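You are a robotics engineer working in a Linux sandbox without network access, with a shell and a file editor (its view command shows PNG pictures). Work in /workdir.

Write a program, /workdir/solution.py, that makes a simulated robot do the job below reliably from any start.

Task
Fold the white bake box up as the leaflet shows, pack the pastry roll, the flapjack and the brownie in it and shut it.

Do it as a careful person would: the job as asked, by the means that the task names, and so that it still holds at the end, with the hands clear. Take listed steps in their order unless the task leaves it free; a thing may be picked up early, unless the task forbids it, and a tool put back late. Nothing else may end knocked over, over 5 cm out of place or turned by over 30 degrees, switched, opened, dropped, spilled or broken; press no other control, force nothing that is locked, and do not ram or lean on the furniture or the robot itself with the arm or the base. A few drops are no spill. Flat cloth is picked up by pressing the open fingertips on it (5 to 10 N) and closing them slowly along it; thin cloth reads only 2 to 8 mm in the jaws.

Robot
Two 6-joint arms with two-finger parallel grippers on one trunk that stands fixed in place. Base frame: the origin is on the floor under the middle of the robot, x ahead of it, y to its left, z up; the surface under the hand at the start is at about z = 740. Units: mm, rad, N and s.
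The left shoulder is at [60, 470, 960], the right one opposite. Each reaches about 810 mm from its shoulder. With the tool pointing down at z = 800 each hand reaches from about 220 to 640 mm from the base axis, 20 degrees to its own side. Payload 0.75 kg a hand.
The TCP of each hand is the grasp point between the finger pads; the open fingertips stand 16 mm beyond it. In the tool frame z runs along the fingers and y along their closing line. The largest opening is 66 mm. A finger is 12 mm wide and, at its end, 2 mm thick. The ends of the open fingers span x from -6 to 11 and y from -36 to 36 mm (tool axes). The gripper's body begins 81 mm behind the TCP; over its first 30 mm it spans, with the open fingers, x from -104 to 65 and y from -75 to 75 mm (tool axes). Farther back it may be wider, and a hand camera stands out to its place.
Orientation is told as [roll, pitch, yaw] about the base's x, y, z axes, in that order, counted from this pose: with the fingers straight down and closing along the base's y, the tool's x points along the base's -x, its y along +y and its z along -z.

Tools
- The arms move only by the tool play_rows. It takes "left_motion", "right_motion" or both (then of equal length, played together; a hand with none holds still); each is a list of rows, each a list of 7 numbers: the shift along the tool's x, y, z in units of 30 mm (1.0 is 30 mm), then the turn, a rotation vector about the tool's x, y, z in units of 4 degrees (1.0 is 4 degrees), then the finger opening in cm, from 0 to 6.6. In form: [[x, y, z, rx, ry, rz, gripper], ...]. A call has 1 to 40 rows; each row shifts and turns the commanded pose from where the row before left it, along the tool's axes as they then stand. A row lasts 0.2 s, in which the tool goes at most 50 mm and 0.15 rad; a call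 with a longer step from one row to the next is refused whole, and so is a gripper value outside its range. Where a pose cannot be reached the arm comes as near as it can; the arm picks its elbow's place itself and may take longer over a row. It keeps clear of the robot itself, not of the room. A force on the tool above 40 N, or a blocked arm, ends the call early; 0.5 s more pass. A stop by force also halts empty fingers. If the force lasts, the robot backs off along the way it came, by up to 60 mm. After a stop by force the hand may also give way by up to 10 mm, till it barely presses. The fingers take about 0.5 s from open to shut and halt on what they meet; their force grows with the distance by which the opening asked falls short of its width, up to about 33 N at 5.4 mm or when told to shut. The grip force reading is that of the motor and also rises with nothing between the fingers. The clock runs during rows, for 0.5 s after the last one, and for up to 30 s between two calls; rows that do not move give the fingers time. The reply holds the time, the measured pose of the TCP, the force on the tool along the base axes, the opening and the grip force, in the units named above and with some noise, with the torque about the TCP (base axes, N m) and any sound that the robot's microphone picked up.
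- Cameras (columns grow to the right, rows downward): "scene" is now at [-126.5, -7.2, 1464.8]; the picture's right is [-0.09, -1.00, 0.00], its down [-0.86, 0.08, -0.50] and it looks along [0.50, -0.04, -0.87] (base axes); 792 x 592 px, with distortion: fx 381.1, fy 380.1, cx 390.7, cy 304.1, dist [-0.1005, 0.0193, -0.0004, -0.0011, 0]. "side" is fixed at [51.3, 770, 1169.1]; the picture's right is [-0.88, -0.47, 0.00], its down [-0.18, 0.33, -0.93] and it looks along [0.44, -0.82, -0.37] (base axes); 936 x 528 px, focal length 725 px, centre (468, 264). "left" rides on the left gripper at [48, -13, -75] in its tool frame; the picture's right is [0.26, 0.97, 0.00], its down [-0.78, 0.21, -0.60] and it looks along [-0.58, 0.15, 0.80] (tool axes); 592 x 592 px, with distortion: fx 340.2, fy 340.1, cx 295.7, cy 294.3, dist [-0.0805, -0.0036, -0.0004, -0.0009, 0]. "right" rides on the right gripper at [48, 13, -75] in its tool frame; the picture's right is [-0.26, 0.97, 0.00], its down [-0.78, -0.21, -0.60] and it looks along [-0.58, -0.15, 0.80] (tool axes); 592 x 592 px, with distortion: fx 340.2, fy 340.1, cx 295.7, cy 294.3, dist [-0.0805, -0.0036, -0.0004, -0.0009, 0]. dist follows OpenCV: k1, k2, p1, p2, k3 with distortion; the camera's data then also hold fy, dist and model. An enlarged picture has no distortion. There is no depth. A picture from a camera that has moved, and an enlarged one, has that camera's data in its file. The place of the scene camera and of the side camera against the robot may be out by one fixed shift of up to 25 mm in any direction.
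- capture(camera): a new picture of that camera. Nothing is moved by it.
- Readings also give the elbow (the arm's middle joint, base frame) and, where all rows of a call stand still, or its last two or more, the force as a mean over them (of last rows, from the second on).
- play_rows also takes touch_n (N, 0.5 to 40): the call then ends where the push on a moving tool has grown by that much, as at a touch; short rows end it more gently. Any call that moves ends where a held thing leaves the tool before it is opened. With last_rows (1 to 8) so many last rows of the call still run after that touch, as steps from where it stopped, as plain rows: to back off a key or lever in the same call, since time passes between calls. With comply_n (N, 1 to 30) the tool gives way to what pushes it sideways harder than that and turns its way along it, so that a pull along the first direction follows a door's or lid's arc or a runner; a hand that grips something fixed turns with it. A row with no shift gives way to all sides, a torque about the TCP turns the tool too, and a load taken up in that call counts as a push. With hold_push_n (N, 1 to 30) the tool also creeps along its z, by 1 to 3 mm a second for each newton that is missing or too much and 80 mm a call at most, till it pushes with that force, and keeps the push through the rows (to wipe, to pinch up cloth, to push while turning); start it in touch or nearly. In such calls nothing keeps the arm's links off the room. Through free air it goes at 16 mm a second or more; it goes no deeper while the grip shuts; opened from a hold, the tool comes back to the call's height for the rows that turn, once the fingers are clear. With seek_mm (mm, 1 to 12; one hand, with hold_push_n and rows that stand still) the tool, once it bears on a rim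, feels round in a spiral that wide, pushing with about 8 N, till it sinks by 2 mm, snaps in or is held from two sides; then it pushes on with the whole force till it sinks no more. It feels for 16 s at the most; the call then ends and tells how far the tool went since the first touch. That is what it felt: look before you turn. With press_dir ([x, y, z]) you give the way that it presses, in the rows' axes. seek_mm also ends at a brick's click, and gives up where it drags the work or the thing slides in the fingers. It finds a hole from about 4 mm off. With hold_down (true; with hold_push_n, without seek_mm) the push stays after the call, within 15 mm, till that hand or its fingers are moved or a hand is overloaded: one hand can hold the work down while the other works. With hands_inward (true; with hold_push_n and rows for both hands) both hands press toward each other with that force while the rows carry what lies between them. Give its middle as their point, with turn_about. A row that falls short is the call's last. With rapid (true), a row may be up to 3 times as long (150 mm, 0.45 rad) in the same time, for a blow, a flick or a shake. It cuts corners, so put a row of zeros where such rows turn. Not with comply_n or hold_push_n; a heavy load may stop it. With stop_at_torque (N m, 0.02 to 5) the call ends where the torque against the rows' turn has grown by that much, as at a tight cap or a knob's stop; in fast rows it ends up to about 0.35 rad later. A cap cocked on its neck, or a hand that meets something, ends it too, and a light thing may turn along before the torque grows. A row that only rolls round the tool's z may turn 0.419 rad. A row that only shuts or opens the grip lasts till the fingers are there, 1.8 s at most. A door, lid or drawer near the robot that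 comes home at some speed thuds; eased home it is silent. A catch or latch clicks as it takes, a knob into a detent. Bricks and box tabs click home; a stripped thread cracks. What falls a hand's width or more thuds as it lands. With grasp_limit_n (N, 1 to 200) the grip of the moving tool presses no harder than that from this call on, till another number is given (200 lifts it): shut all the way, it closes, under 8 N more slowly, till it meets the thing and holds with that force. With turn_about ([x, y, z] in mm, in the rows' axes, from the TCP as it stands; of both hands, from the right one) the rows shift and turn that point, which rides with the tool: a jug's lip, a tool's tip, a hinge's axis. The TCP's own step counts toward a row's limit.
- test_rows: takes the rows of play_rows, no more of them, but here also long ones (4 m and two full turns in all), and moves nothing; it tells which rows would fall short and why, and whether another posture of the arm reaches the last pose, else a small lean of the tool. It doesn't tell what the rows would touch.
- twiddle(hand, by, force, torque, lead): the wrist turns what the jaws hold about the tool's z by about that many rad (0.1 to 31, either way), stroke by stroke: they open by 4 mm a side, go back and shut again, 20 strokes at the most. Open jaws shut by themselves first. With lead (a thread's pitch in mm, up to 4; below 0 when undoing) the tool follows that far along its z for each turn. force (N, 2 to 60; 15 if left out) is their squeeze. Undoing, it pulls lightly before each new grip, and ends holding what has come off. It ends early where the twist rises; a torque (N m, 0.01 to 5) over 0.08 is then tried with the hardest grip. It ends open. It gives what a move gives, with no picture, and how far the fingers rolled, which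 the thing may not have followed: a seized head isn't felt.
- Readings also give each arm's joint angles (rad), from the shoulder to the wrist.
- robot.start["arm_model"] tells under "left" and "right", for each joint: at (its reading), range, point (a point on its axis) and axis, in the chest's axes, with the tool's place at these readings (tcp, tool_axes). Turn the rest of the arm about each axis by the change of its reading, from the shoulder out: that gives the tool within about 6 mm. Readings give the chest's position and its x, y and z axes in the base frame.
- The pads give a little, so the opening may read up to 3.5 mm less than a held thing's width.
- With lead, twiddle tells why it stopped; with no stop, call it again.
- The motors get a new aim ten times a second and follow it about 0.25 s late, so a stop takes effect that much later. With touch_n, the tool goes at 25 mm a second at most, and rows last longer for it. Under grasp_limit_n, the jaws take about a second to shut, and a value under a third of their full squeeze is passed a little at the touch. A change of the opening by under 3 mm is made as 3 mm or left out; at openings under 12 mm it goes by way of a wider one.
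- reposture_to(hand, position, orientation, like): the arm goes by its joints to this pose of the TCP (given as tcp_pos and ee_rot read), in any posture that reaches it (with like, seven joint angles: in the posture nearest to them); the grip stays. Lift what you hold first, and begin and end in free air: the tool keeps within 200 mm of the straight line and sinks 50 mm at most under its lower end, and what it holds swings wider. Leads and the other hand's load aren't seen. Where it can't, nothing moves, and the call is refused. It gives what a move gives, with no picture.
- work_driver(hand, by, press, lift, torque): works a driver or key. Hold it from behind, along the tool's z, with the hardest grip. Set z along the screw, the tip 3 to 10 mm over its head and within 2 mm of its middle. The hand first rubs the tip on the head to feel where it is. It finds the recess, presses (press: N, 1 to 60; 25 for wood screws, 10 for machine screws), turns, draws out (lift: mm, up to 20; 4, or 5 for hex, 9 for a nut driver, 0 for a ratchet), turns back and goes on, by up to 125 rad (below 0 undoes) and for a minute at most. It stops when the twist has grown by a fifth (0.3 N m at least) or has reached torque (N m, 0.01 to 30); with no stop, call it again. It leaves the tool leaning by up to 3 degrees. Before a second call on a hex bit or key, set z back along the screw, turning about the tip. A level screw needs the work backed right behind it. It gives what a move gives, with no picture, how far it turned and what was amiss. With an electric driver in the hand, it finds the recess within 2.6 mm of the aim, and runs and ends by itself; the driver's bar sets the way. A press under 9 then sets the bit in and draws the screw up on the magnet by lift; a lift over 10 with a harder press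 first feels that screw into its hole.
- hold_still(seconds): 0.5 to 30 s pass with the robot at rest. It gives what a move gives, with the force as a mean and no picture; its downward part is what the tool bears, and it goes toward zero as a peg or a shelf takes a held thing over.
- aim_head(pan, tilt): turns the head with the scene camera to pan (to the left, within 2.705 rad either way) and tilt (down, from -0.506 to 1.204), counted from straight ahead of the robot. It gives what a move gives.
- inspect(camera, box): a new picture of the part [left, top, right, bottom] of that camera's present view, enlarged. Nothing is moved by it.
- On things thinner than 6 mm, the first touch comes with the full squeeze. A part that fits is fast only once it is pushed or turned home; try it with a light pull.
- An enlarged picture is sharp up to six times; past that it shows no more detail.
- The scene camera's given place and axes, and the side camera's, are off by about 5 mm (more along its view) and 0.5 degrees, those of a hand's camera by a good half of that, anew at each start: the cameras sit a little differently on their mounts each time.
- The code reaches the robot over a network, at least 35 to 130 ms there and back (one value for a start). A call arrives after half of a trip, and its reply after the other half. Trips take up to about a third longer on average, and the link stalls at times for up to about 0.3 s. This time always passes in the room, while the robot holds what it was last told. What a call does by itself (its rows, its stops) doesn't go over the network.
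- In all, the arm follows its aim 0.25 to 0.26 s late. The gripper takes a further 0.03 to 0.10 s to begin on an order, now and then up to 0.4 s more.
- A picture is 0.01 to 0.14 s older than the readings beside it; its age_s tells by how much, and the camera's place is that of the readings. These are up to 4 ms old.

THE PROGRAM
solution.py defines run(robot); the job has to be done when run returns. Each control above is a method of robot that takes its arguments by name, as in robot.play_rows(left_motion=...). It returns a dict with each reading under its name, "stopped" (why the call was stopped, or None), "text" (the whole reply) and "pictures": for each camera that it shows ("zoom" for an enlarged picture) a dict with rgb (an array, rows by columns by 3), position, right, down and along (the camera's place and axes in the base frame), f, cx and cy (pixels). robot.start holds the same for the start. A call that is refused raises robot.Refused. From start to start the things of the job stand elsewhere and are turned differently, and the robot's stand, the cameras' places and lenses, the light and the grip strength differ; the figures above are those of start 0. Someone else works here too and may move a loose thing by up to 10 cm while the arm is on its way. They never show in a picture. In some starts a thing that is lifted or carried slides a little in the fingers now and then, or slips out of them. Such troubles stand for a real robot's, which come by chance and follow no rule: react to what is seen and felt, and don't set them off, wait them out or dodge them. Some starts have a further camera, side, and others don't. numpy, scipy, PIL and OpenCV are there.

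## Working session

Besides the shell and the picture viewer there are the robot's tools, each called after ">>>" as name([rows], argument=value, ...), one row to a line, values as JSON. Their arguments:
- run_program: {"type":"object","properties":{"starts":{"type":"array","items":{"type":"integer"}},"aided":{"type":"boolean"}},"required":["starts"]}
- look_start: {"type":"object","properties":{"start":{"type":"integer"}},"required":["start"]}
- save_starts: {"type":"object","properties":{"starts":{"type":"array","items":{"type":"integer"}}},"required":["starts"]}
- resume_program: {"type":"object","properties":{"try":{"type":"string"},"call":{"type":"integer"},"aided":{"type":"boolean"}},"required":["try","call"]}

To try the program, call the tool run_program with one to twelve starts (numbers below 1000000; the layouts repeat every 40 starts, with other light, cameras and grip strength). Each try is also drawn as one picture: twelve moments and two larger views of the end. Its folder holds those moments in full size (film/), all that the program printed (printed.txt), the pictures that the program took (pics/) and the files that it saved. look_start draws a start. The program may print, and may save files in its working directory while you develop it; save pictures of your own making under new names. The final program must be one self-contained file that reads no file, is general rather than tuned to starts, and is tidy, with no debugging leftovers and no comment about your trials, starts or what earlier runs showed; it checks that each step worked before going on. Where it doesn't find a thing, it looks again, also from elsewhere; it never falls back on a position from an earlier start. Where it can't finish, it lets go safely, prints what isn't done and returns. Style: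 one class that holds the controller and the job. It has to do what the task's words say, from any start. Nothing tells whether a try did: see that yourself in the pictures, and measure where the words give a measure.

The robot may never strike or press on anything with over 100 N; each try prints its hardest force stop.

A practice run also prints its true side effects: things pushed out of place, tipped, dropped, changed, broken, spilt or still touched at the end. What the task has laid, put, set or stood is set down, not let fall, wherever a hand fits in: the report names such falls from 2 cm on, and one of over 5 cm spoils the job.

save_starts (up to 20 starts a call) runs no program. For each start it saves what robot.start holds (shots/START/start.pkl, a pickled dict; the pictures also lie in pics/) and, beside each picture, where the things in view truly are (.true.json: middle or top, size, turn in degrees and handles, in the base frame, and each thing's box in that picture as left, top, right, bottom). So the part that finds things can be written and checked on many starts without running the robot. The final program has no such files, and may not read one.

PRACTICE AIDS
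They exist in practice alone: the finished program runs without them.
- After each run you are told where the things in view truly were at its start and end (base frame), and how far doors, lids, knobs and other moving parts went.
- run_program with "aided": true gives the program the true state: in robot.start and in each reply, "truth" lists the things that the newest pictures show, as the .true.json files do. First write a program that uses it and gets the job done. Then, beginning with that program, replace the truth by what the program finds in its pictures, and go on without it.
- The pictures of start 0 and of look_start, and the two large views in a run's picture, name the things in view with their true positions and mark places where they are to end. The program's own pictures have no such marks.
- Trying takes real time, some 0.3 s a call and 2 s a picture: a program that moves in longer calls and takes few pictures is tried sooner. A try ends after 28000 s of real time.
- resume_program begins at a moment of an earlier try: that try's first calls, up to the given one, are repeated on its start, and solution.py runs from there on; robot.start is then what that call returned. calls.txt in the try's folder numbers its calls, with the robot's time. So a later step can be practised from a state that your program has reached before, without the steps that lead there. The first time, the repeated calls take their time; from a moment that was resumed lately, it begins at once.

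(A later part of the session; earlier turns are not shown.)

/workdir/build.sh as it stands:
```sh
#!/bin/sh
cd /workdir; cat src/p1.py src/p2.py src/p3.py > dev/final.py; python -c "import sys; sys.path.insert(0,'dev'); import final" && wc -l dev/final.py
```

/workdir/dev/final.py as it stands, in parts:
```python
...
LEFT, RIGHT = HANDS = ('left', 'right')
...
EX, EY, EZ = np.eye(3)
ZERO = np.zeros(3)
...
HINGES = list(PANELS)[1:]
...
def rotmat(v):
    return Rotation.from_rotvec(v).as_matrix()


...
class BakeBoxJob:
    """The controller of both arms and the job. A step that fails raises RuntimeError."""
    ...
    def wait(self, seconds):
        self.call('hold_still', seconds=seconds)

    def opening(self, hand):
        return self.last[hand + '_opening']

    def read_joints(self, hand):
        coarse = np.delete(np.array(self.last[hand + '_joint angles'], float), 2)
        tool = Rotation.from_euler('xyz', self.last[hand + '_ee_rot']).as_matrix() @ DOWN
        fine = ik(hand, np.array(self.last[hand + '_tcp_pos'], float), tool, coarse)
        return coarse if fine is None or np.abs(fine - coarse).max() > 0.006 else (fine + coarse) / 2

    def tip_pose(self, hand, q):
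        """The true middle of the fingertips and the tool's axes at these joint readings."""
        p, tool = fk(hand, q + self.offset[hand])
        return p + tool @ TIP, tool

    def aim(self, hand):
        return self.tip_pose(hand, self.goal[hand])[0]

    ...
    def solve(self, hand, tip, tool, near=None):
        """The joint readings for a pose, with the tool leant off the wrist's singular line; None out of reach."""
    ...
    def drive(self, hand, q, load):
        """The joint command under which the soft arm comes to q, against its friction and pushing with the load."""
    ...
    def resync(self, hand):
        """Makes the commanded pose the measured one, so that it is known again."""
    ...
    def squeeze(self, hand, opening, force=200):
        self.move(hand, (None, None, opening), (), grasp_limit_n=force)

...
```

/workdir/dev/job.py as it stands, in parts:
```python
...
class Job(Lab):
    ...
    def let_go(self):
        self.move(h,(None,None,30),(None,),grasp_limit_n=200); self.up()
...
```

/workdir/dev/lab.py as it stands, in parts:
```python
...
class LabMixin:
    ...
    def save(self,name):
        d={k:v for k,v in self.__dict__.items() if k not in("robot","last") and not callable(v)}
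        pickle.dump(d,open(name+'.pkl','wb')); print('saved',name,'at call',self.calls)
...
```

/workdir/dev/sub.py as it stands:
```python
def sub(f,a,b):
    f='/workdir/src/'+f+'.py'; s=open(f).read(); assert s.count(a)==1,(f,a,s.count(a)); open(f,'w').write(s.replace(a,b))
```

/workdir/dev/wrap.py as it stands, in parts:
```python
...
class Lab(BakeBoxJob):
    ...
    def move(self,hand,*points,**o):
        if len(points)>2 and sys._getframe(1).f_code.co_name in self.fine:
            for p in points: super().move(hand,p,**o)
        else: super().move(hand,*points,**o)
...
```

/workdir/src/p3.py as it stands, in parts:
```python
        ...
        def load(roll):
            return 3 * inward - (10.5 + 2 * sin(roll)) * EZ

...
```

View /workdir/pics/m157.png

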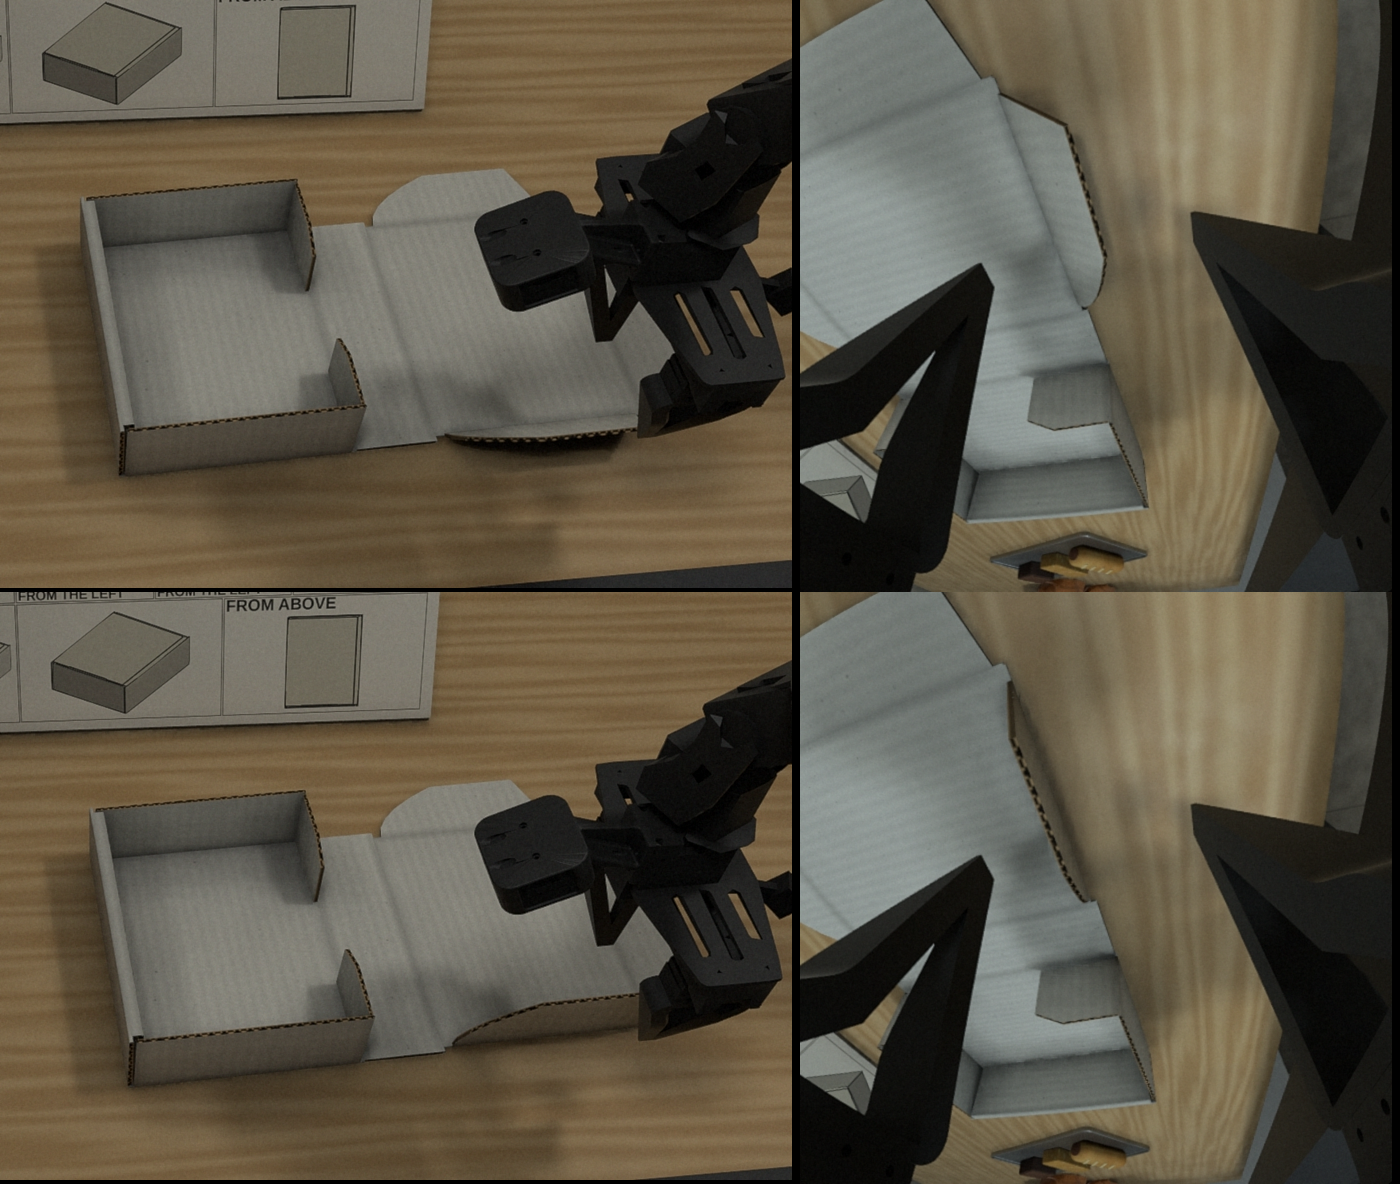

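```bash
cd /workdir; sed -n 772,794p runs/098_start149/calls.txt | tr '\n' ';'; cat > solution.py <<'E'
import numpy as np
def show(tag,r):
    print(tag,{k:r[k] for k in ('time','right_tcp_pos','right_ee_rot','right_contact_force','right_wrist_torque','right_opening','right_finger_force','right_joint angles') if k in r})
    for t in r.get('truth',[]):
        if 'wing' in t['name'] or t['name']=='white bake box' or t['name'].endswith('lid'): print('   ',t['name'],t.get('now'),t.get('centre'),t.get('pivot'),t.get('yaw'),t.get('tilt'))
def run(robot):
    show('start',robot.start)
    show('scene',robot.capture(camera='scene'))
    show('zoom',robot.inspect(camera='scene',box=[440,230,600,350]))
    show('right',robot.capture(camera='right'))
    try: show('side',robot.capture(camera='side'))
    except Exception as e: print(e)
    w=robot.start['right_opening']
    for k in range(8):
        w+=3.5
        r=robot.play_rows(right_motion=[[0,0,0,0,0,0,w/10]]*2)
        show(f'open {w:.0f} {r["stopped"]}',r)
        if k in(1,4) or r['stopped']: show('right',robot.capture(camera='right'))
        if r['stopped']: break
E
```

```text
772 1699.2 s play_rows;773 1700.5 s play_rows;774 1701.9 s play_rows;775 1703.5 s play_rows;776 1703.6 s inspect;777 1703.8 s capture;778 1707.4 s play_rows;779 1708.4 s play_rows;780 1709.4 s play_rows;781 1710.6 s play_rows;782 1712.5 s play_rows;783 1713.3 s play_rows;784 1714.6 s reposture_to;785 1715.4 s reposture_to;786 1716.2 s reposture_to;787 1717.2 s play_rows;788 1718.0 s reposture_to;789 1719.1 s play_rows;790 1720.6 s play_rows;791 1728.2 s play_rows;792 1732.0 s play_rows;793 1732.8 s reposture_to;794 1733.0 s inspect;
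```

>>> resume_program(try="098_start157", call=607, aided=true)

```text
start 157: the program ran to its end; ended at 1393 s after 15 calls; force stops 1, the hardest at 42 N; side effects: bake box right dust is still touched; picture: runs/099_start157/film.png
truly, at the start (base frame, mm): white bake box middle [444.0, -159.0, 741.0], turned -170.0 degrees; pastry roll middle [432.0, 235.0, 758.0], turned 124.0 degrees; white bake box inside top [444.0, -160.0, 743.0], turned -170.0 degrees; flapjack middle [497.0, 272.0, 755.0], turned 115.0 degrees; brownie middle [565.0, 311.0, 756.0], turned 128.0 degrees; baking sheet middle [497.0, 272.0, 744.0], turned 120.0 degrees; white bake box right front ear middle [311.0, -81.0, 741.0], turned to -0.0 degrees (shut 90.0, open 0.0); white bake box inner wall middle [416.0, -4.0, 741.0], turned to -0.0 degrees (shut 90.0, open 0.0); white bake box right side middle [329.0, -179.0, 741.0], turned to 0.0 degrees (shut 90.0, open 0.0); white bake box front wall middle [426.0, -60.0, 741.0], turned to -0.0 degrees (shut 90.0, open 0.0); white bake box wall top middle [421.0, -32.0, 741.0], turned to -0.0 degrees (shut 90.0, open 0.0); white bake box left front ear middle [542.0, -39.0, 741.0], turned to -0.0 degrees (shut 90.0, open 0.0); white bake box right back ear middle [346.0, -277.0, 741.0], turned to 0.0 degrees (shut 90.0, open 0.0); orange t-shirt middle [584.0, 554.0, 775.0], its own corners (two of the hem, then the upper outer ends) [[644.0, 578.0, 741.0], [593.0, 531.0, 741.0], [478.0, 565.0, 741.0], [560.0, 593.0, 741.0]], the middle of its top edge [568.0, 575.0, 817.0], 17% lying open; white bake box back wall middle [462.0, -257.0, 741.0], turned to -0.0 degrees (shut 90.0, open 0.0); white bake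 box left side middle [559.0, -138.0, 741.0], turned to 0.0 degrees (shut 90.0, open 0.0)
truly, at the end (base frame, mm): white bake box middle [419.0, -139.0, 742.0], turned -179.0 degrees; pastry roll middle [432.0, 235.0, 758.0], turned 124.0 degrees; white bake box inside top [419.0, -141.0, 743.0], turned -179.0 degrees; flapjack middle [497.0, 272.0, 755.0], turned 115.0 degrees; brownie middle [565.0, 311.0, 756.0], turned 128.0 degrees; white bake box right lid wing middle [342.0, -339.0, 760.0], turned to 106.6 degrees (shut 90.0, open 0.0); white bake box lid middle [423.0, -333.0, 741.0], turned to 0.0 degrees (shut 90.0, open 0.0); white bake box lid flap middle [426.0, -423.0, 742.0], turned to 0.3 degrees (shut 90.0, open 0.0); white bake box back wall middle [421.0, -239.0, 742.0], turned to -0.1 degrees (shut 90.0, open 0.0); white bake box right back ear middle [357.0, -212.0, 767.0], turned to 89.7 degrees (shut 90.0, open 0.0); white bake box left lid wing middle [530.0, -334.0, 742.0], turned to 0.6 degrees (shut 90.0, open 0.0); white bake box left back ear middle [484.0, -208.0, 767.0], turned to 89.6 degrees (shut 90.0, open 0.0); white bake box right side middle [327.0, -141.0, 767.0], turned to 89.2 degrees (shut 90.0, open 0.0); white bake box left side middle [510.0, -137.0, 767.0], turned to 89.2 degrees (shut 90.0, open 0.0); white bake box right front ear middle [354.0, -70.0, 767.0], turned to 89.6 degrees (shut 90.0, open 0.0); white bake box inner wall middle [417.0, -72.0, 767.0], turned to 88.8 degrees (shut 90.0, open 0.0)
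truly, parts that move: white bake box right front ear turns from 90 (shut) to 0 (open) degrees: -0 at the start, -8.4 to 143.7 on the way, 89.6 at the end; white bake box inner wall turns from 90 (shut) to 0 (open) degrees: -0 at the start, -0 to 109 on the way, 88.8 at the end; white bake box right side turns from 90 (shut) to 0 (open) degrees: 0 at the start, 0 to 140.3 on the way, 89.2 at the end; white bake box front wall turns from 90 (shut) to 0 (open) degrees: -0 at the start, -2 to 94.7 on the way, 89.4 at the end; white bake box wall top turns from 90 (shut) to 0 (open) degrees: -0 at the start, -0.4 to 90.6 on the way, 90.4 at the end; white bake box left front ear turns from 90 (shut) to 0 (open) degrees: -0 at the start, -6.9 to 138.9 on the way, 89.6 at the end; white bake box right back ear turns from 90 (shut) to 0 (open) degrees: 0 at the start, -8.7 to 152.1 on the way, 89.7 at the end; white bake box back wall turns from 90 (shut) to 0 (open) degrees: -0 at the start, -0.8 to 3.2 on the way, -0.1 at the end
5.0, -334.0, 742.0] [506.0, -332.0, 741.0] None None
open 35 None {'time': 1387.2, 'right_tcp_pos': [360.3, -348.9, 757.3], 'right_ee_rot': [0.627, 0.017, 1.669], 'right_contact_force': [-8.9, -1.1, 31.6], 'right_wrist_torque': [-0.22, 0.47, -0.04], 'right_opening': 31.3, 'right_finger_force': 0.1, 'right_joint angles': [0.314, 0.719, 0.0, 1.712, 0.115, 1.33, -1.414]}
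    white bake box None [416.0, -140.0, 742.0] None -179.0 0
    white bake box right lid wing 115.7 [342.0, -339.0, 759.0] [334.0, -336.0, 741.0] None None
    white bake box lid 0.1 [421.0, -334.0, 741.0] [419.0, -265.0, 741.0] None None
    white bake box left lid wing 0.6 [527.0, -334.0, 742.0] [508.0, -332.0, 741.0] None None
open 39 None {'time': 1391.9, 'right_tcp_pos': [360.2, -348.9, 758.5], 'right_ee_rot': [0.63, 0.016, 1.669], 'right_contact_force': [-15.7, -2.9, 32.1], 'right_wrist_torque': [-0.09, 0.06, -0.17], 'right_opening': 34.8, 'right_finger_force': 0.0, 'right_joint angles': [0.314, 0.717, 0.0, 1.71, 0.115, 1.335, -1.414]}
    white bake box None [417.0, -139.0, 742.0] None -179.0 0
    white bake box right lid wing 111.0 [342.0, -339.0, 759.0] [335.0, -336.0, 741.0] None None
    white bake box lid 0.1 [422.0, -334.0, 741.0] [420.0, -264.0, 741.0] None None
    white bake box left lid wing 0.6 [528.0, -334.0, 742.0] [509.0, -331.0, 741.0] None None
open 42 stopped in row 1 (right hand): the force on the tool passed its limit at 42 N (the readings are from after the stop); the commanded pose is now the measured one {'time': 1392.7, 'right_tcp_pos': [359.5, -348.4, 761.0], 'right_ee_rot': [0.635, 0.016, 1.669], 'right_contact_force': [1.2, 0.2, 8.0], 'right_wrist_torque': [0.05, -0.38, 0.02], 'right_opening': 40.3, 'right_finger_force': 0.1, 'right_joint angles': [0.314, 0.714, 0.0, 1.71, 0.117, 1.344, -1.414]}
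    white bake box None [419.0, -139.0, 742.0] None -179.0 0
    white bake box right lid wing 103.2 [341.0, -339.0, 760.0] [336.0, -336.0, 741.0] None None
    white bake box lid 0.0 [423.0, -333.0, 741.0] [422.0, -264.0, 741.0] None None
    white bake box left lid wing 0.6 [530.0, -334.0, 742.0] [510.0, -331.0, 741.0] None None
right {}
    white bake box None [419.0, -139.0, 742.0] None -179.0 0
    white bake box right lid wing 106.4 [342.0, -339.0, 760.0] [336.0, -336.0, 741.0] None None
    white bake box lid 0.0 [423.0, -333.0, 741.0] [422.0, -264.0, 741.0] None None
    white bake box left lid wing 0.6 [530.0, -334.0, 742.0] [510.0, -331.0, 741.0] None None
```

```bash
cd /workdir; cut -c1-330 runs/099_start157/printed.txt | grep -v "left lid\|box lid"; ls runs/099_start157/pics; python - <<'E'
from PIL import Image
import glob
fs=sorted(glob.glob('runs/099_start157/pics/*.png'))[-6:]
print(fs)
m=Image.new('RGB',(1800,1184))
for i,f in enumerate(fs):
    x=Image.open(f); x.thumbnail((600,592)); m.paste(x,((i%3)*600,(i//3)*592))
m.save('pics/m157.png')
E
```

```text
start {'time': 1370.3, 'right_tcp_pos': [361.5, -349.3, 752.5], 'right_ee_rot': [0.618, 0.016, 1.676], 'right_contact_force': [-12.7, -2.6, 19.4], 'right_wrist_torque': [-0.1, 0.06, 0.02], 'right_opening': 14.2, 'right_finger_force': 0.0, 'right_joint angles': [0.314, 0.728, 0.0, 1.712, 0.112, 1.314, -1.419]}
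    white bake box None [410.0, -140.0, 742.0] None -178.0 0
    white bake box right lid wing 151.6 [346.0, -339.0, 751.0] [329.0, -337.0, 741.0] None None
scene {}
    white bake box None [410.0, -140.0, 742.0] None -178.0 0
    white bake box right lid wing 151.6 [346.0, -339.0, 751.0] [329.0, -337.0, 741.0] None None
zoom {}
    white bake box None [410.0, -140.0, 742.0] None -178.0 0
    white bake box right lid wing 151.6 [346.0, -339.0, 751.0] [329.0, -337.0, 741.0] None None
right {}
    white bake box None [410.0, -140.0, 742.0] None -178.0 0
    white bake box right lid wing 151.6 [346.0, -339.0, 751.0] [329.0, -337.0, 741.0] None None
side {}
    white bake box None [410.0, -140.0, 742.0] None -178.0 0
    white bake box right lid wing 151.6 [346.0, -339.0, 751.0] [329.0, -337.0, 741.0] None None
open 18 None {'time': 1371.6, 'right_tcp_pos': [361.3, -349.3, 752.7], 'right_ee_rot': [0.621, 0.016, 1.675], 'right_contact_force': [-13.8, -3.5, 20.9], 'right_wrist_torque': [-0.07, -0.13, -0.04], 'right_opening': 15.4, 'right_finger_force': 0.0, 'right_joint angles': [0.314, 0.728, 0.0, 1.712, 0.112, 1.316, -1.419]}
    white bake box None [410.0, -140.0, 742.0] None -178.0 0
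    white bake box right lid wing 149.2 [345.0, -339.0, 751.0] [329.0, -337.0, 741.0] None None
open 21 None {'time': 1372.8, 'right_tcp_pos': [360.4, -349.4, 753.5], 'right_ee_rot': [0.627, 0.015, 1.674], 'right_contact_force': [-8.4, 0.1, 24.2], 'right_wrist_torque': [-0.14, 0.11, 0.03], 'right_opening': 18.3, 'right_finger_force': 0.1, 'right_joint angles': [0.314, 0.728, 0.0, 1.712, 0.113, 1.321, -1.419]}
    white bake box None [411.0, -140.0, 742.0] None -178.0 0
    white bake box right lid wing 141.5 [344.0, -339.0, 753.0] [329.0, -337.0, 741.0] None None
right {}
    white bake box None [411.0, -140.0, 742.0] None -178.0 0
    white bake box right lid wing 141.5 [344.0, -339.0, 753.0] [329.0, -337.0, 741.0] None None
open 25 None {'time': 1374.0, 'right_tcp_pos': [359.5, -349.4, 754.3], 'right_ee_rot': [0.63, 0.016, 1.674], 'right_contact_force': [-14.1, -2.1, 25.5], 'right_wrist_torque': [-0.12, 0.01, 0.02], 'right_opening': 21.2, 'right_finger_force': 0.1, 'right_joint angles': [0.314, 0.728, 0.0, 1.71, 0.113, 1.326, -1.419]}
    white bake box None [411.0, -140.0, 742.0] None -178.0 0
    white bake box right lid wing 133.9 [343.0, -339.0, 755.0] [329.0, -337.0, 741.0] None None
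open 28 None {'time': 1375.6, 'right_tcp_pos': [359.7, -349.3, 755.4], 'right_ee_rot': [0.63, 0.016, 1.672], 'right_contact_force': [-6.7, -0.4, 28.2], 'right_wrist_torque': [-0.19, 0.41, 0.03], 'right_opening': 24.4, 'right_finger_force': 0.1, 'right_joint angles': [0.314, 0.724, 0.0, 1.712, 0.115, 1.328, -1.417]}
    white bake box None [412.0, -140.0, 742.0] None -179.0 0
    white bake box right lid wing 126.7 [342.0, -339.0, 757.0] [331.0, -336.0, 741.0] None None
open 32 None {'time': 1381.3, 'right_tcp_pos': [360.1, -349.1, 756.3], 'right_ee_rot': [0.628, 0.016, 1.671], 'right_contact_force': [-7.9, -0.4, 28.3], 'right_wrist_torque': [-0.18, 0.49, -0.02], 'right_opening': 27.3, 'right_finger_force': 0.0, 'right_joint angles': [0.314, 0.723, 0.0, 1.712, 0.115, 1.328, -1.415]}
    white bake box None [414.0, -140.0, 742.0] None -179.0 0
    white bake box right lid wing 121.0 [342.0, -339.0, 758.0] [332.0, -336.0, 741.0] None None
right {}
    white bake box None [414.0, -140.0, 742.0] None -179.0 0
    white bake box right lid wing 121.0 [342.0, -339.0, 758.0] [332.0, -336.0, 741.0] None None
open 35 None {'time': 1387.2, 'right_tcp_pos': [360.3, -348.9, 757.3], 'right_ee_rot': [0.627, 0.017, 1.669], 'right_contact_force': [-8.9, -1.1, 31.6], 'right_wrist_torque': [-0.22, 0.47, -0.04], 'right_opening': 31.3, 'right_finger_force': 0.1, 'right_joint angles': [0.314, 0.719, 0.0, 1.712, 0.115, 1.33, -1.414]}
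    white bake box None [416.0, -140.0, 742.0] None -179.0 0
    white bake box right lid wing 115.7 [342.0, -339.0, 759.0] [334.0, -336.0, 741.0] None None
open 39 None {'time': 1391.9, 'right_tcp_pos': [360.2, -348.9, 758.5], 'right_ee_rot': [0.63, 0.016, 1.669], 'right_contact_force': [-15.7, -2.9, 32.1], 'right_wrist_torque': [-0.09, 0.06, -0.17], 'right_opening': 34.8, 'right_finger_force': 0.0, 'right_joint angles': [0.314, 0.717, 0.0, 1.71, 0.115, 1.335, -1.414]}
    white bake box None [417.0, -139.0, 742.0] None -179.0 0
    white bake box right lid wing 111.0 [342.0, -339.0, 759.0] [335.0, -336.0, 741.0] None None
open 42 stopped in row 1 (right hand): the force on the tool passed its limit at 42 N (the readings are from after the stop); the commanded pose is now the measured one {'time': 1392.7, 'right_tcp_pos': [359.5, -348.4, 761.0], 'right_ee_rot': [0.635, 0.016, 1.669], 'right_contact_force': [1.2, 0.2, 8.0], 'right_wrist_torque': [0
    white bake box None [419.0, -139.0, 742.0] None -179.0 0
    white bake box right lid wing 103.2 [341.0, -339.0, 760.0] [336.0, -336.0, 741.0] None None
right {}
    white bake box None [419.0, -139.0, 742.0] None -179.0 0
    white bake box right lid wing 106.4 [342.0, -339.0, 760.0] [336.0, -336.0, 741.0] None None
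666_scene.json
666_scene.png
667_zoom.json
667_zoom.png
668_right.json
668_right.png
669_side.json
669_side.png
672_right.json
672_right.png
676_right.json
676_right.png
680_right.json
680_right.png
['runs/099_start157/pics/667_zoom.png', 'runs/099_start157/pics/668_right.png', 'runs/099_start157/pics/669_side.png', 'runs/099_start157/pics/672_right.png', 'runs/099_start157/pics/676_right.png', 'runs/099_start157/pics/680_right.png']
```

View /workdir/pics/m157.png

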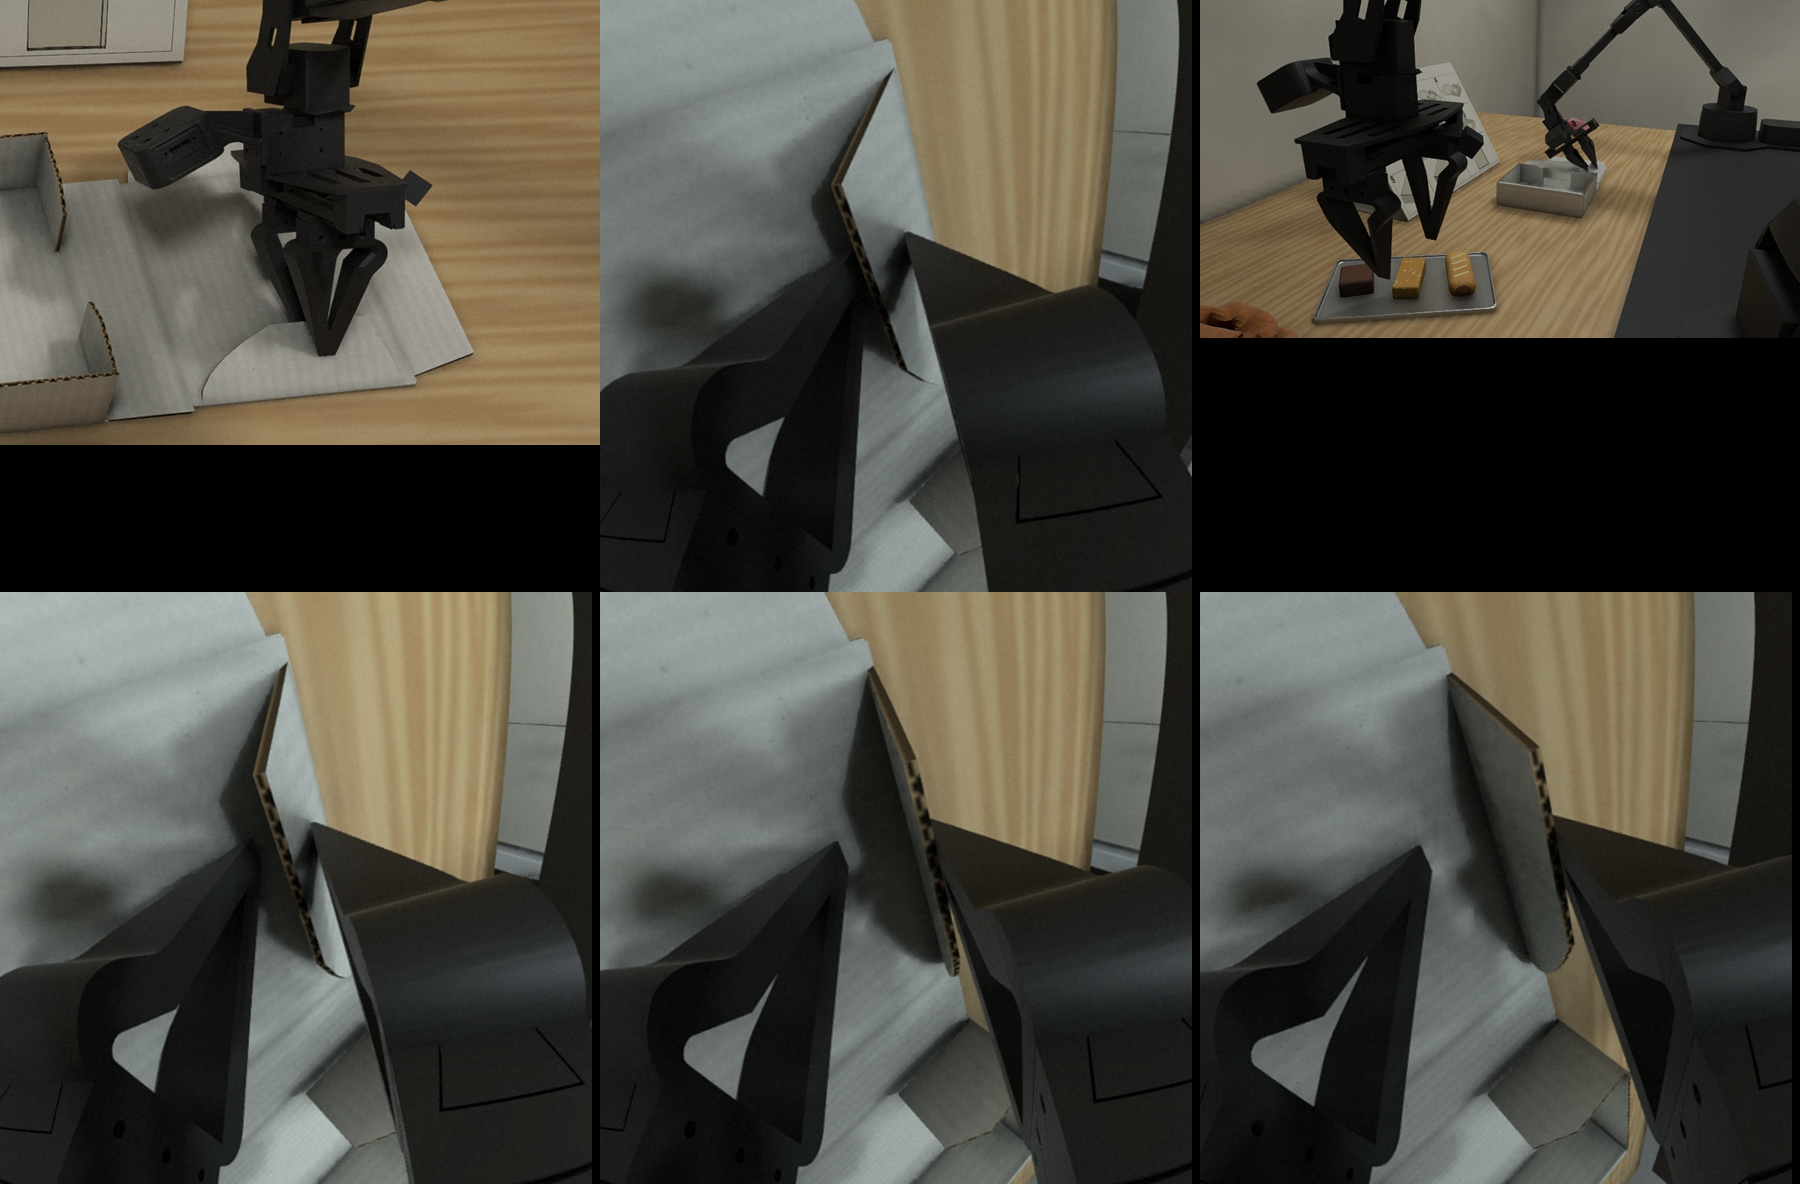

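```bash
cd /workdir; python - <<'E'
import sys; sys.path.insert(0,'dev')
from sub import sub
sub('p2','''    def withdraw(self):
        """Lets go of whatever is held, a bake only once it is low, and takes both hands out of the way."""
        carrying, self.carrying = self.carrying, None
''','''    def let_go(self, hand, by):
        """Opens the fingers this much wider, rising so that the lower finger of a rolled hand goes no deeper."""
        (tip, tool), now = self.tip_pose(hand, self.goal[hand]), min(66., self.opening(hand))
        self.grip[hand], opening, slope = now, min(66, now + by), abs(tool[2, 1])
        self.move(hand, (tip + 4 * slope * EZ,), (tip + (4 + (opening - now) / 2) * slope * EZ, None, opening), (),
                  speed=12, grasp_limit_n=200)

    def withdraw(self):
        """Clears the hands, going on from where they are if that is stopped too."""
        for _ in range(3):
            try:
                return self.clear_hands()
            except self.troubles as trouble:
                print(f'drawing back anew, as {trouble}')
        raise RuntimeError('the hands do not come clear')

    def clear_hands(self):
        """Lets go of whatever is held, a bake only once it is low, and takes both hands out of the way."""
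        carrying, self.carrying = self.carrying, None
''')
sub('p2',"            self.squeeze(hand, min(66, self.opening(hand) + (10 if hand == LEFT and self.bakes else 28)))\n",
 "            self.let_go(hand, 10 if hand == LEFT and self.bakes else 28)\n")
sub('p3',"        self.move(RIGHT, (None, None, None, ZERO), (tip + 5 * EZ, tool, grip), speed=25)\n",
 "        self.move(RIGHT, (self.aim(RIGHT) + 2 * EZ, None, None, ZERO), (tip + 5 * EZ, tool, grip), speed=20)\n")
sub('p3','''            except self.troubles as trouble:
                print(f'the hands could not be drawn back: {trouble}')''','''            except RuntimeError as trouble:
                print(trouble)''')
E
./build.sh; cat > dev/rel.py <<'E'
from wrap import *
def show(j,tag):
    t={x['name']:x for x in j.robot.capture(camera='right').get('truth',[])}
    w=t.get('white bake box right lid wing',{}); b=t.get('white bake box',{})
    print(tag,'F',j.last['right_contact_force'],'tcp',j.last['right_tcp_pos'],'w',j.opening(RIGHT),'wing',w.get('now'),b.get('centre'),b.get('tilt'))
def test(robot,mode):
    j=BakeBoxJob(robot)
    j.resync(RIGHT); j.grip[RIGHT]=13.
    tip,tool=j.tip_pose(RIGHT,j.goal[RIGHT]); y=tool[:,1]*np.sign(tool[2,1]); inward=np.array([1.,0,0])
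    tip=tip-3*EZ
    for m in mode:
        try:
            j.move(RIGHT,(tip,tool,13,2*inward-9*EZ),speed=20,grasp_limit_n=200); j.wait(1); show(j,'pressed')
            end=(tip+y*21.5+5*EZ,tool,56)
            if m=='old': j.move(RIGHT,(None,None,None,ZERO),end,speed=25)
            else: j.move(RIGHT,(j.aim(RIGHT)+2*EZ,None,None,ZERO),end,speed=20)
            show(j,m+' ok')
        except RuntimeError as e:
            show(j,m+' STOP '+str(e)[:90]); j.withdraw(); show(j,'withdrawn'); break
E
printf "import sys; sys.path.insert(0,'/workdir/dev')\nfrom rel import *\ndef run(robot):\n    test(robot,['new','new','old','old'])\n" > solution.py
```

```text
1913 dev/final.py
```

>>> resume_program(try="098_start157", call=607, aided=true)

```text
start 157: the program ran to its end; ended at 1396 s after 21 calls; force stops 0; side effects: bake box right dust is still touched; picture: runs/100_start157/film.png
truly, at the start (base frame, mm): white bake box middle [444.0, -159.0, 741.0], turned -170.0 degrees; pastry roll middle [432.0, 235.0, 758.0], turned 124.0 degrees; white bake box inside top [444.0, -160.0, 743.0], turned -170.0 degrees; flapjack middle [497.0, 272.0, 755.0], turned 115.0 degrees; brownie middle [565.0, 311.0, 756.0], turned 128.0 degrees; baking sheet middle [497.0, 272.0, 744.0], turned 120.0 degrees; white bake box right front ear middle [311.0, -81.0, 741.0], turned to -0.0 degrees (shut 90.0, open 0.0); white bake box inner wall middle [416.0, -4.0, 741.0], turned to -0.0 degrees (shut 90.0, open 0.0); white bake box right side middle [329.0, -179.0, 741.0], turned to 0.0 degrees (shut 90.0, open 0.0); white bake box front wall middle [426.0, -60.0, 741.0], turned to -0.0 degrees (shut 90.0, open 0.0); white bake box wall top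 middle [421.0, -32.0, 741.0], turned to -0.0 degrees (shut 90.0, open 0.0); white bake box left front ear middle [542.0, -39.0, 741.0], turned to -0.0 degrees (shut 90.0, open 0.0); white bake box right back ear middle [346.0, -277.0, 741.0], turned to 0.0 degrees (shut 90.0, open 0.0); orange t-shirt middle [584.0, 554.0, 775.0], its own corners (two of the hem, then the upper outer ends) [[644.0, 578.0, 741.0], [593.0, 531.0, 741.0], [478.0, 565.0, 741.0], [560.0, 593.0, 741.0]], the middle of its top edge [568.0, 575.0, 817.0], 17% lying open; white bake box back wall middle [462.0, -257.0, 741.0], turned to -0.0 degrees (shut 90.0, open 0.0); white bake box left side middle [559.0, -138.0, 741.0], turned to 0.0 degrees (shut 90.0, open 0.0)
truly, at the end (base frame, mm): white bake box middle [440.0, -135.0, 742.0], turned -179.0 degrees; pastry roll middle [432.0, 235.0, 758.0], turned 124.0 degrees; white bake box inside top [440.0, -137.0, 743.0], turned -179.0 degrees; flapjack middle [497.0, 272.0, 755.0], turned 115.0 degrees; brownie middle [565.0, 311.0, 756.0], turned 128.0 degrees; white bake box right lid wing middle [356.0, -334.0, 761.0], turned to 92.0 degrees (shut 90.0, open 0.0); white bake box lid middle [443.0, -329.0, 742.0], turned to -0.0 degrees (shut 90.0, open 0.0); white bake box lid flap middle [444.0, -419.0, 742.0], turned to 0.7 degrees (shut 90.0, open 0.0); white bake box right back ear middle [378.0, -207.0, 767.0], turned to 89.6 degrees (shut 90.0, open 0.0); white bake box back wall middle [441.0, -235.0, 742.0], turned to 0.0 degrees (shut 90.0, open 0.0); white bake box left lid wing middle [549.0, -331.0, 742.0], turned to 0.6 degrees (shut 90.0, open 0.0); white bake box right side middle [348.0, -136.0, 767.0], turned to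 89.2 degrees (shut 90.0, open 0.0); white bake box left back ear middle [504.0, -205.0, 767.0], turned to 89.5 degrees (shut 90.0, open 0.0); white bake box left side middle [532.0, -134.0, 767.0], turned to 89.2 degrees (shut 90.0, open 0.0); white bake box right front ear middle [376.0, -65.0, 767.0], turned to 89.6 degrees (shut 90.0, open 0.0); white bake box inner wall middle [439.0, -68.0, 767.0], turned to 88.8 degrees (shut 90.0, open 0.0)
truly, parts that move: white bake box right front ear turns from 90 (shut) to 0 (open) degrees: -0 at the start, -0 to 89.6 on the way, 89.6 at the end; white bake box inner wall turns from 90 (shut) to 0 (open) degrees: -0 at the start, -0 to 88.8 on the way, 88.8 at the end; white bake box right side turns from 90 (shut) to 0 (open) degrees: 0 at the start, 0 to 89.2 on the way, 89.2 at the end; white bake box front wall turns from 90 (shut) to 0 (open) degrees: -0 at the start, -0 to -0 on the way, -0 at the end; white bake box wall top turns from 90 (shut) to 0 (open) degrees: -0 at the start, -0 to 90.4 on the way, 90.4 at the end; white bake box left front ear turns from 90 (shut) to 0 (open) degrees: -0 at the start, -0 to -0 on the way, -0 at the end; white bake box right back ear turns from 90 (shut) to 0 (open) degrees: 0 at the start, 0 to 89.7 on the way, 89.6 at the end; white bake box back wall turns from 90 (shut) to 0 (open) degrees: -0 at the start, -0.1 to -0 on the way, 0 at the end
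pressed F [-12.2, -4.0, 28.6] tcp [361.8, -349.4, 751.1] w 10.7 wing 158.2 [410.0, -140.0, 742.0] 0
new ok F [11.9, 3.4, -5.7] tcp [344.3, -350.0, 768.6] w 56.3 wing 92.5 [417.0, -138.0, 741.0] 0
pressed F [-19.5, -4.5, 29.0] tcp [357.4, -349.6, 750.6] w 10.1 wing 135.2 [418.0, -138.0, 742.0] 0
new ok F [12.5, 3.4, -7.4] tcp [344.5, -349.6, 767.5] w 55.7 wing 92.5 [426.0, -136.0, 742.0] 0
pressed F [-21.1, -4.1, 28.8] tcp [358.5, -349.1, 750.7] w 9.9 wing 115.2 [428.0, -136.0, 742.0] 0
old ok F [11.6, 3.2, -6.1] tcp [344.4, -349.6, 767.4] w 56.0 wing 92.1 [436.0, -135.0, 742.0] 0
pressed F [-19.8, -4.9, 29.2] tcp [358.5, -349.0, 750.3] w 9.3 wing 115.5 [433.0, -136.0, 742.0] 0
old ok F [12.4, 3.1, -6.7] tcp [343.9, -349.0, 767.4] w 56.3 wing 92.0 [440.0, -135.0, 742.0] 0
```

```bash
cd /workdir; cat >> dev/rel.py <<'E'
def exact(robot,m,rowwise=False):
    j=BakeBoxJob(robot); q=j.read_joints(RIGHT)
    tip,tool=j.tip_pose(RIGHT,q); y=tool[:,1]*np.sign(tool[2,1]); inward=np.array([1.,0,0])
    j.slide[RIGHT]=np.clip((q-j.solve(RIGHT,tip+5*y,tool,q))/0.002,-1,1); j.load[RIGHT]=2*inward-9*EZ; j.grip[RIGHT]=12.
    j.sent[RIGHT]=j.drive(RIGHT,q,j.load[RIGHT]); print('slide',j.slide[RIGHT].round(1).tolist())
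    R=rotmat(np.cross(y,EZ)/np.linalg.norm(np.cross(y,EZ))*np.radians(-4.4))
    end=(tip-y*6.5+R@y*30.7+5*EZ,R@tool,61.4)
    try:
        if m=='old': j.move(RIGHT,(None,None,None,ZERO),end,speed=25)
        else: j.move(RIGHT,(j.aim(RIGHT)+2*EZ,None,None,ZERO),end,speed=20)
        show(j,m+' ok')
    except RuntimeError as e:
        show(j,m+' STOP '+str(e)[:90]); j.withdraw(); show(j,'withdrawn')
E
printf "import sys; sys.path.insert(0,'/workdir/dev')\nfrom rel import *\ndef run(robot):\n    exact(robot,'old')\n" > solution.py
```

```text
(no output)
```

>>> resume_program(try="098_start157", call=607, aided=true)

```text
start 157: the program ran to its end; ended at 1373 s after 2 calls; force stops 0; side effects: none; picture: runs/101_start157/film.png
truly, at the start (base frame, mm): white bake box middle [444.0, -159.0, 741.0], turned -170.0 degrees; pastry roll middle [432.0, 235.0, 758.0], turned 124.0 degrees; white bake box inside top [444.0, -160.0, 743.0], turned -170.0 degrees; flapjack middle [497.0, 272.0, 755.0], turned 115.0 degrees; brownie middle [565.0, 311.0, 756.0], turned 128.0 degrees; baking sheet middle [497.0, 272.0, 744.0], turned 120.0 degrees; white bake box right front ear middle [311.0, -81.0, 741.0], turned to -0.0 degrees (shut 90.0, open 0.0); white bake box inner wall middle [416.0, -4.0, 741.0], turned to -0.0 degrees (shut 90.0, open 0.0); white bake box right side middle [329.0, -179.0, 741.0], turned to 0.0 degrees (shut 90.0, open 0.0); white bake box front wall middle [426.0, -60.0, 741.0], turned to -0.0 degrees (shut 90.0, open 0.0); white bake box wall top middle [421.0, -32.0, 741.0], turned to -0.0 degrees (shut 90.0, open 0.0); white bake box left front ear middle [542.0, -39.0, 741.0], turned to -0.0 degrees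 (shut 90.0, open 0.0); white bake box right back ear middle [346.0, -277.0, 741.0], turned to 0.0 degrees (shut 90.0, open 0.0); orange t-shirt middle [584.0, 554.0, 775.0], its own corners (two of the hem, then the upper outer ends) [[644.0, 578.0, 741.0], [593.0, 531.0, 741.0], [478.0, 565.0, 741.0], [560.0, 593.0, 741.0]], the middle of its top edge [568.0, 575.0, 817.0], 17% lying open; white bake box back wall middle [462.0, -257.0, 741.0], turned to -0.0 degrees (shut 90.0, open 0.0); white bake box left side middle [559.0, -138.0, 741.0], turned to 0.0 degrees (shut 90.0, open 0.0)
truly, at the end (base frame, mm): white bake box middle [417.0, -139.0, 742.0], turned -178.0 degrees; pastry roll middle [432.0, 235.0, 758.0], turned 124.0 degrees; white bake box inside top [417.0, -141.0, 743.0], turned -178.0 degrees; flapjack middle [497.0, 272.0, 755.0], turned 115.0 degrees; brownie middle [565.0, 311.0, 756.0], turned 128.0 degrees; white bake box right lid wing middle [337.0, -340.0, 761.0], turned to 89.5 degrees (shut 90.0, open 0.0); white bake box lid middle [424.0, -334.0, 741.0], turned to 0.1 degrees (shut 90.0, open 0.0); white bake box lid flap middle [427.0, -424.0, 742.0], turned to 0.3 degrees (shut 90.0, open 0.0); white bake box right back ear middle [356.0, -213.0, 767.0], turned to 89.7 degrees (shut 90.0, open 0.0); white bake box back wall middle [420.0, -239.0, 742.0], turned to -0.1 degrees (shut 90.0, open 0.0); white bake box left lid wing middle [530.0, -333.0, 742.0], turned to 0.7 degrees (shut 90.0, open 0.0); white bake box left back ear middle [483.0, -208.0, 767.0], turned to 89.6 degrees (shut 90.0, open 0.0); white bake box right side middle [325.0, -143.0, 767.0], turned to 89.2 degrees (shut 90.0, open 0.0); white bake box left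 side middle [509.0, -136.0, 767.0], turned to 89.2 degrees (shut 90.0, open 0.0); white bake box right front ear middle [352.0, -71.0, 767.0], turned to 89.6 degrees (shut 90.0, open 0.0); white bake box inner wall middle [414.0, -72.0, 767.0], turned to 88.8 degrees (shut 90.0, open 0.0)
truly, parts that move: white bake box right front ear turns from 90 (shut) to 0 (open) degrees: -0 at the start, -0 to 89.6 on the way, 89.6 at the end; white bake box inner wall turns from 90 (shut) to 0 (open) degrees: -0 at the start, -0 to 88.8 on the way, 88.8 at the end; white bake box right side turns from 90 (shut) to 0 (open) degrees: 0 at the start, 0 to 89.2 on the way, 89.2 at the end; white bake box front wall turns from 90 (shut) to 0 (open) degrees: -0 at the start, -0 to -0 on the way, -0 at the end; white bake box wall top turns from 90 (shut) to 0 (open) degrees: -0 at the start, -0 to 90.4 on the way, 90.4 at the end; white bake box left front ear turns from 90 (shut) to 0 (open) degrees: -0 at the start, -0 to -0 on the way, -0 at the end; white bake box right back ear turns from 90 (shut) to 0 (open) degrees: 0 at the start, 0 to 89.7 on the way, 89.7 at the end; white bake box back wall turns from 90 (shut) to 0 (open) degrees: -0 at the start, -0.1 to -0 on the way, -0.1 at the end
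slide [-1.0, 1.0, -1.0, -0.7, 1.0, -0.4]
old ok F [10.8, 3.9, -7.1] tcp [341.0, -351.7, 773.5] w 60.9 wing 89.5 [417.0, -139.0, 742.0] 0
```

```bash
cd /workdir; cat >> dev/rel.py <<'E'
def forced(robot):
    j=BakeBoxJob(robot); q=j.read_joints(RIGHT)
    tip,tool=j.tip_pose(RIGHT,q); y=tool[:,1]*np.sign(tool[2,1]); inward=np.array([1.,0,0])
    j.slide[RIGHT]=np.clip((q-j.solve(RIGHT,tip+5*y,tool,q))/0.002,-1,1); j.load[RIGHT]=2*inward-9*EZ; j.grip[RIGHT]=14.
    j.sent[RIGHT]=j.drive(RIGHT,q,j.load[RIGHT])
    j.box=np.array([410,-140,2.]); j.angle.update({n:90 for n in HINGES if n not in('back','lid','flap','left wing')})
    try:
        j.move(RIGHT,(None,None,14,2*inward-17*EZ),(None,None,40),(),()); show(j,'no stop')
    except RuntimeError as e: show(j,'STOP '+str(e)[:90])
    real=j.let_go
    def let_go(h,by): real(h,by); show(j,'let go '+h)
    j.let_go=let_go
    j.withdraw(); show(j,'withdrawn')
E
printf "import sys; sys.path.insert(0,'/workdir/dev')\nfrom rel import *\ndef run(robot):\n    forced(robot)\n" > solution.py
```

```text
(no output)
```

>>> resume_program(try="098_start157", call=607, aided=true)

```text
start 157: the program ran to its end; ended at 1392 s after 15 calls; force stops 1, the hardest at 51 N; side effects: none; picture: runs/102_start157/film.png
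truly, at the start (base frame, mm): white bake box middle [444.0, -159.0, 741.0], turned -170.0 degrees; pastry roll middle [432.0, 235.0, 758.0], turned 124.0 degrees; white bake box inside top [444.0, -160.0, 743.0], turned -170.0 degrees; flapjack middle [497.0, 272.0, 755.0], turned 115.0 degrees; brownie middle [565.0, 311.0, 756.0], turned 128.0 degrees; baking sheet middle [497.0, 272.0, 744.0], turned 120.0 degrees; white bake box right front ear middle [311.0, -81.0, 741.0], turned to -0.0 degrees (shut 90.0, open 0.0); white bake box inner wall middle [416.0, -4.0, 741.0], turned to -0.0 degrees (shut 90.0, open 0.0); white bake box right side middle [329.0, -179.0, 741.0], turned to 0.0 degrees (shut 90.0, open 0.0); white bake box front wall middle [426.0, -60.0, 741.0], turned to -0.0 degrees (shut 90.0, open 0.0); white bake box wall top middle [421.0, -32.0, 741.0], turned to -0.0 degrees (shut 90.0, open 0.0); white bake box left front ear middle [542.0, -39.0, 741.0], turned to -0.0 degrees (shut 90.0, open 0.0); white bake box right back ear middle [346.0, -277.0, 741.0], turned to 0.0 degrees (shut 90.0, open 0.0); orange t-shirt middle [584.0, 554.0, 775.0], its own corners (two of the hem, then the upper outer ends) [[644.0, 578.0, 741.0], [593.0, 531.0, 741.0], [478.0, 565.0, 741.0], [560.0, 593.0, 741.0]], the middle of its top edge [568.0, 575.0, 817.0], 17% lying open; white bake box back wall middle [462.0, -257.0, 741.0], turned to -0.0 degrees (shut 90.0, open 0.0); white bake box left side middle [559.0, -138.0, 741.0], turned to 0.0 degrees (shut 90.0, open 0.0)
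truly, at the end (base frame, mm): white bake box middle [418.0, -137.0, 742.0], turned -177.0 degrees; pastry roll middle [432.0, 235.0, 758.0], turned 124.0 degrees; white bake box inside top [419.0, -139.0, 743.0], turned -177.0 degrees; flapjack middle [497.0, 272.0, 755.0], turned 115.0 degrees; brownie middle [565.0, 311.0, 756.0], turned 128.0 degrees; white bake box lid flap middle [436.0, -421.0, 742.0], turned to 0.3 degrees (shut 90.0, open 0.0); white bake box right lid wing middle [343.0, -340.0, 761.0], turned to 88.7 degrees (shut 90.0, open 0.0); orange t-shirt middle [584.0, 554.0, 775.0], its own corners (two of the hem, then the upper outer ends) [[644.0, 578.0, 741.0], [593.0, 531.0, 741.0], [478.0, 565.0, 741.0], [560.0, 593.0, 741.0]], the middle of its top edge [568.0, 575.0, 817.0], 17% lying open; white bake box lid middle [430.0, -331.0, 741.0], turned to 0.0 degrees (shut 90.0, open 0.0); baking sheet middle [497.0, 272.0, 744.0], turned 120.0 degrees; lens cloth middle [537.0, -776.0, 756.0], its own corners [[509.0, -702.0, 741.0], [517.0, -783.0, 741.0], [601.0, -892.0, 741.0], [479.0, -802.0, 741.0]], 24% lying open; white bake box left lid wing middle [537.0, -328.0, 742.0], turned to 0.6 degrees (shut 90.0, open 0.0); white bake box right back ear middle [360.0, -212.0, 767.0], turned to 89.7 degrees (shut 90.0, open 0.0); white bake box back wall middle [425.0, -237.0, 741.0], turned to -0.0 degrees (shut 90.0, open 0.0); white bake box left back ear middle [486.0, -204.0, 767.0], turned to 89.6 degrees (shut 90.0, open 0.0)
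truly, parts that move: white bake box right front ear turns from 90 (shut) to 0 (open) degrees: -0 at the start, -0 to 89.6 on the way, 89.6 at the end; white bake box inner wall turns from 90 (shut) to 0 (open) degrees: -0 at the start, -0 to 88.8 on the way, 88.8 at the end; white bake box right side turns from 90 (shut) to 0 (open) degrees: 0 at the start, 0 to 89.2 on the way, 89.2 at the end; white bake box front wall turns from 90 (shut) to 0 (open) degrees: -0 at the start, -0 to -0 on the way, -0 at the end; white bake box wall top turns from 90 (shut) to 0 (open) degrees: -0 at the start, -0 to 90.4 on the way, 90.4 at the end; white bake box left front ear turns from 90 (shut) to 0 (open) degrees: -0 at the start, -0 to -0 on the way, -0 at the end; white bake box right back ear turns from 90 (shut) to 0 (open) degrees: 0 at the start, 0 to 89.7 on the way, 89.7 at the end; white bake box back wall turns from 90 (shut) to 0 (open) degrees: -0 at the start, -0.1 to -0 on the way, -0 at the end
STOP stopped in row 4 (right hand): the force on the tool passed its limit at 51 N (the reading F [-1.4, -0.1, 4.7] tcp [356.7, -349.3, 757.0] w 17.7 wing 123.6 [415.0, -140.0, 742.0] 0
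let go left F [-0.6, -0.5, 3.4] tcp [356.2, -349.5, 756.8] w 17.7 wing 123.0 [415.0, -140.0, 742.0] 0
let go right F [10.6, 3.6, -7.6] tcp [357.3, -349.3, 768.5] w 46.1 wing 88.7 [418.0, -137.0, 742.0] 0
withdrawn F [-0.3, 0.1, 2.2] tcp [305.0, -561.9, 969.1] w 66.1 wing 88.7 [418.0, -137.0, 742.0] 0
```

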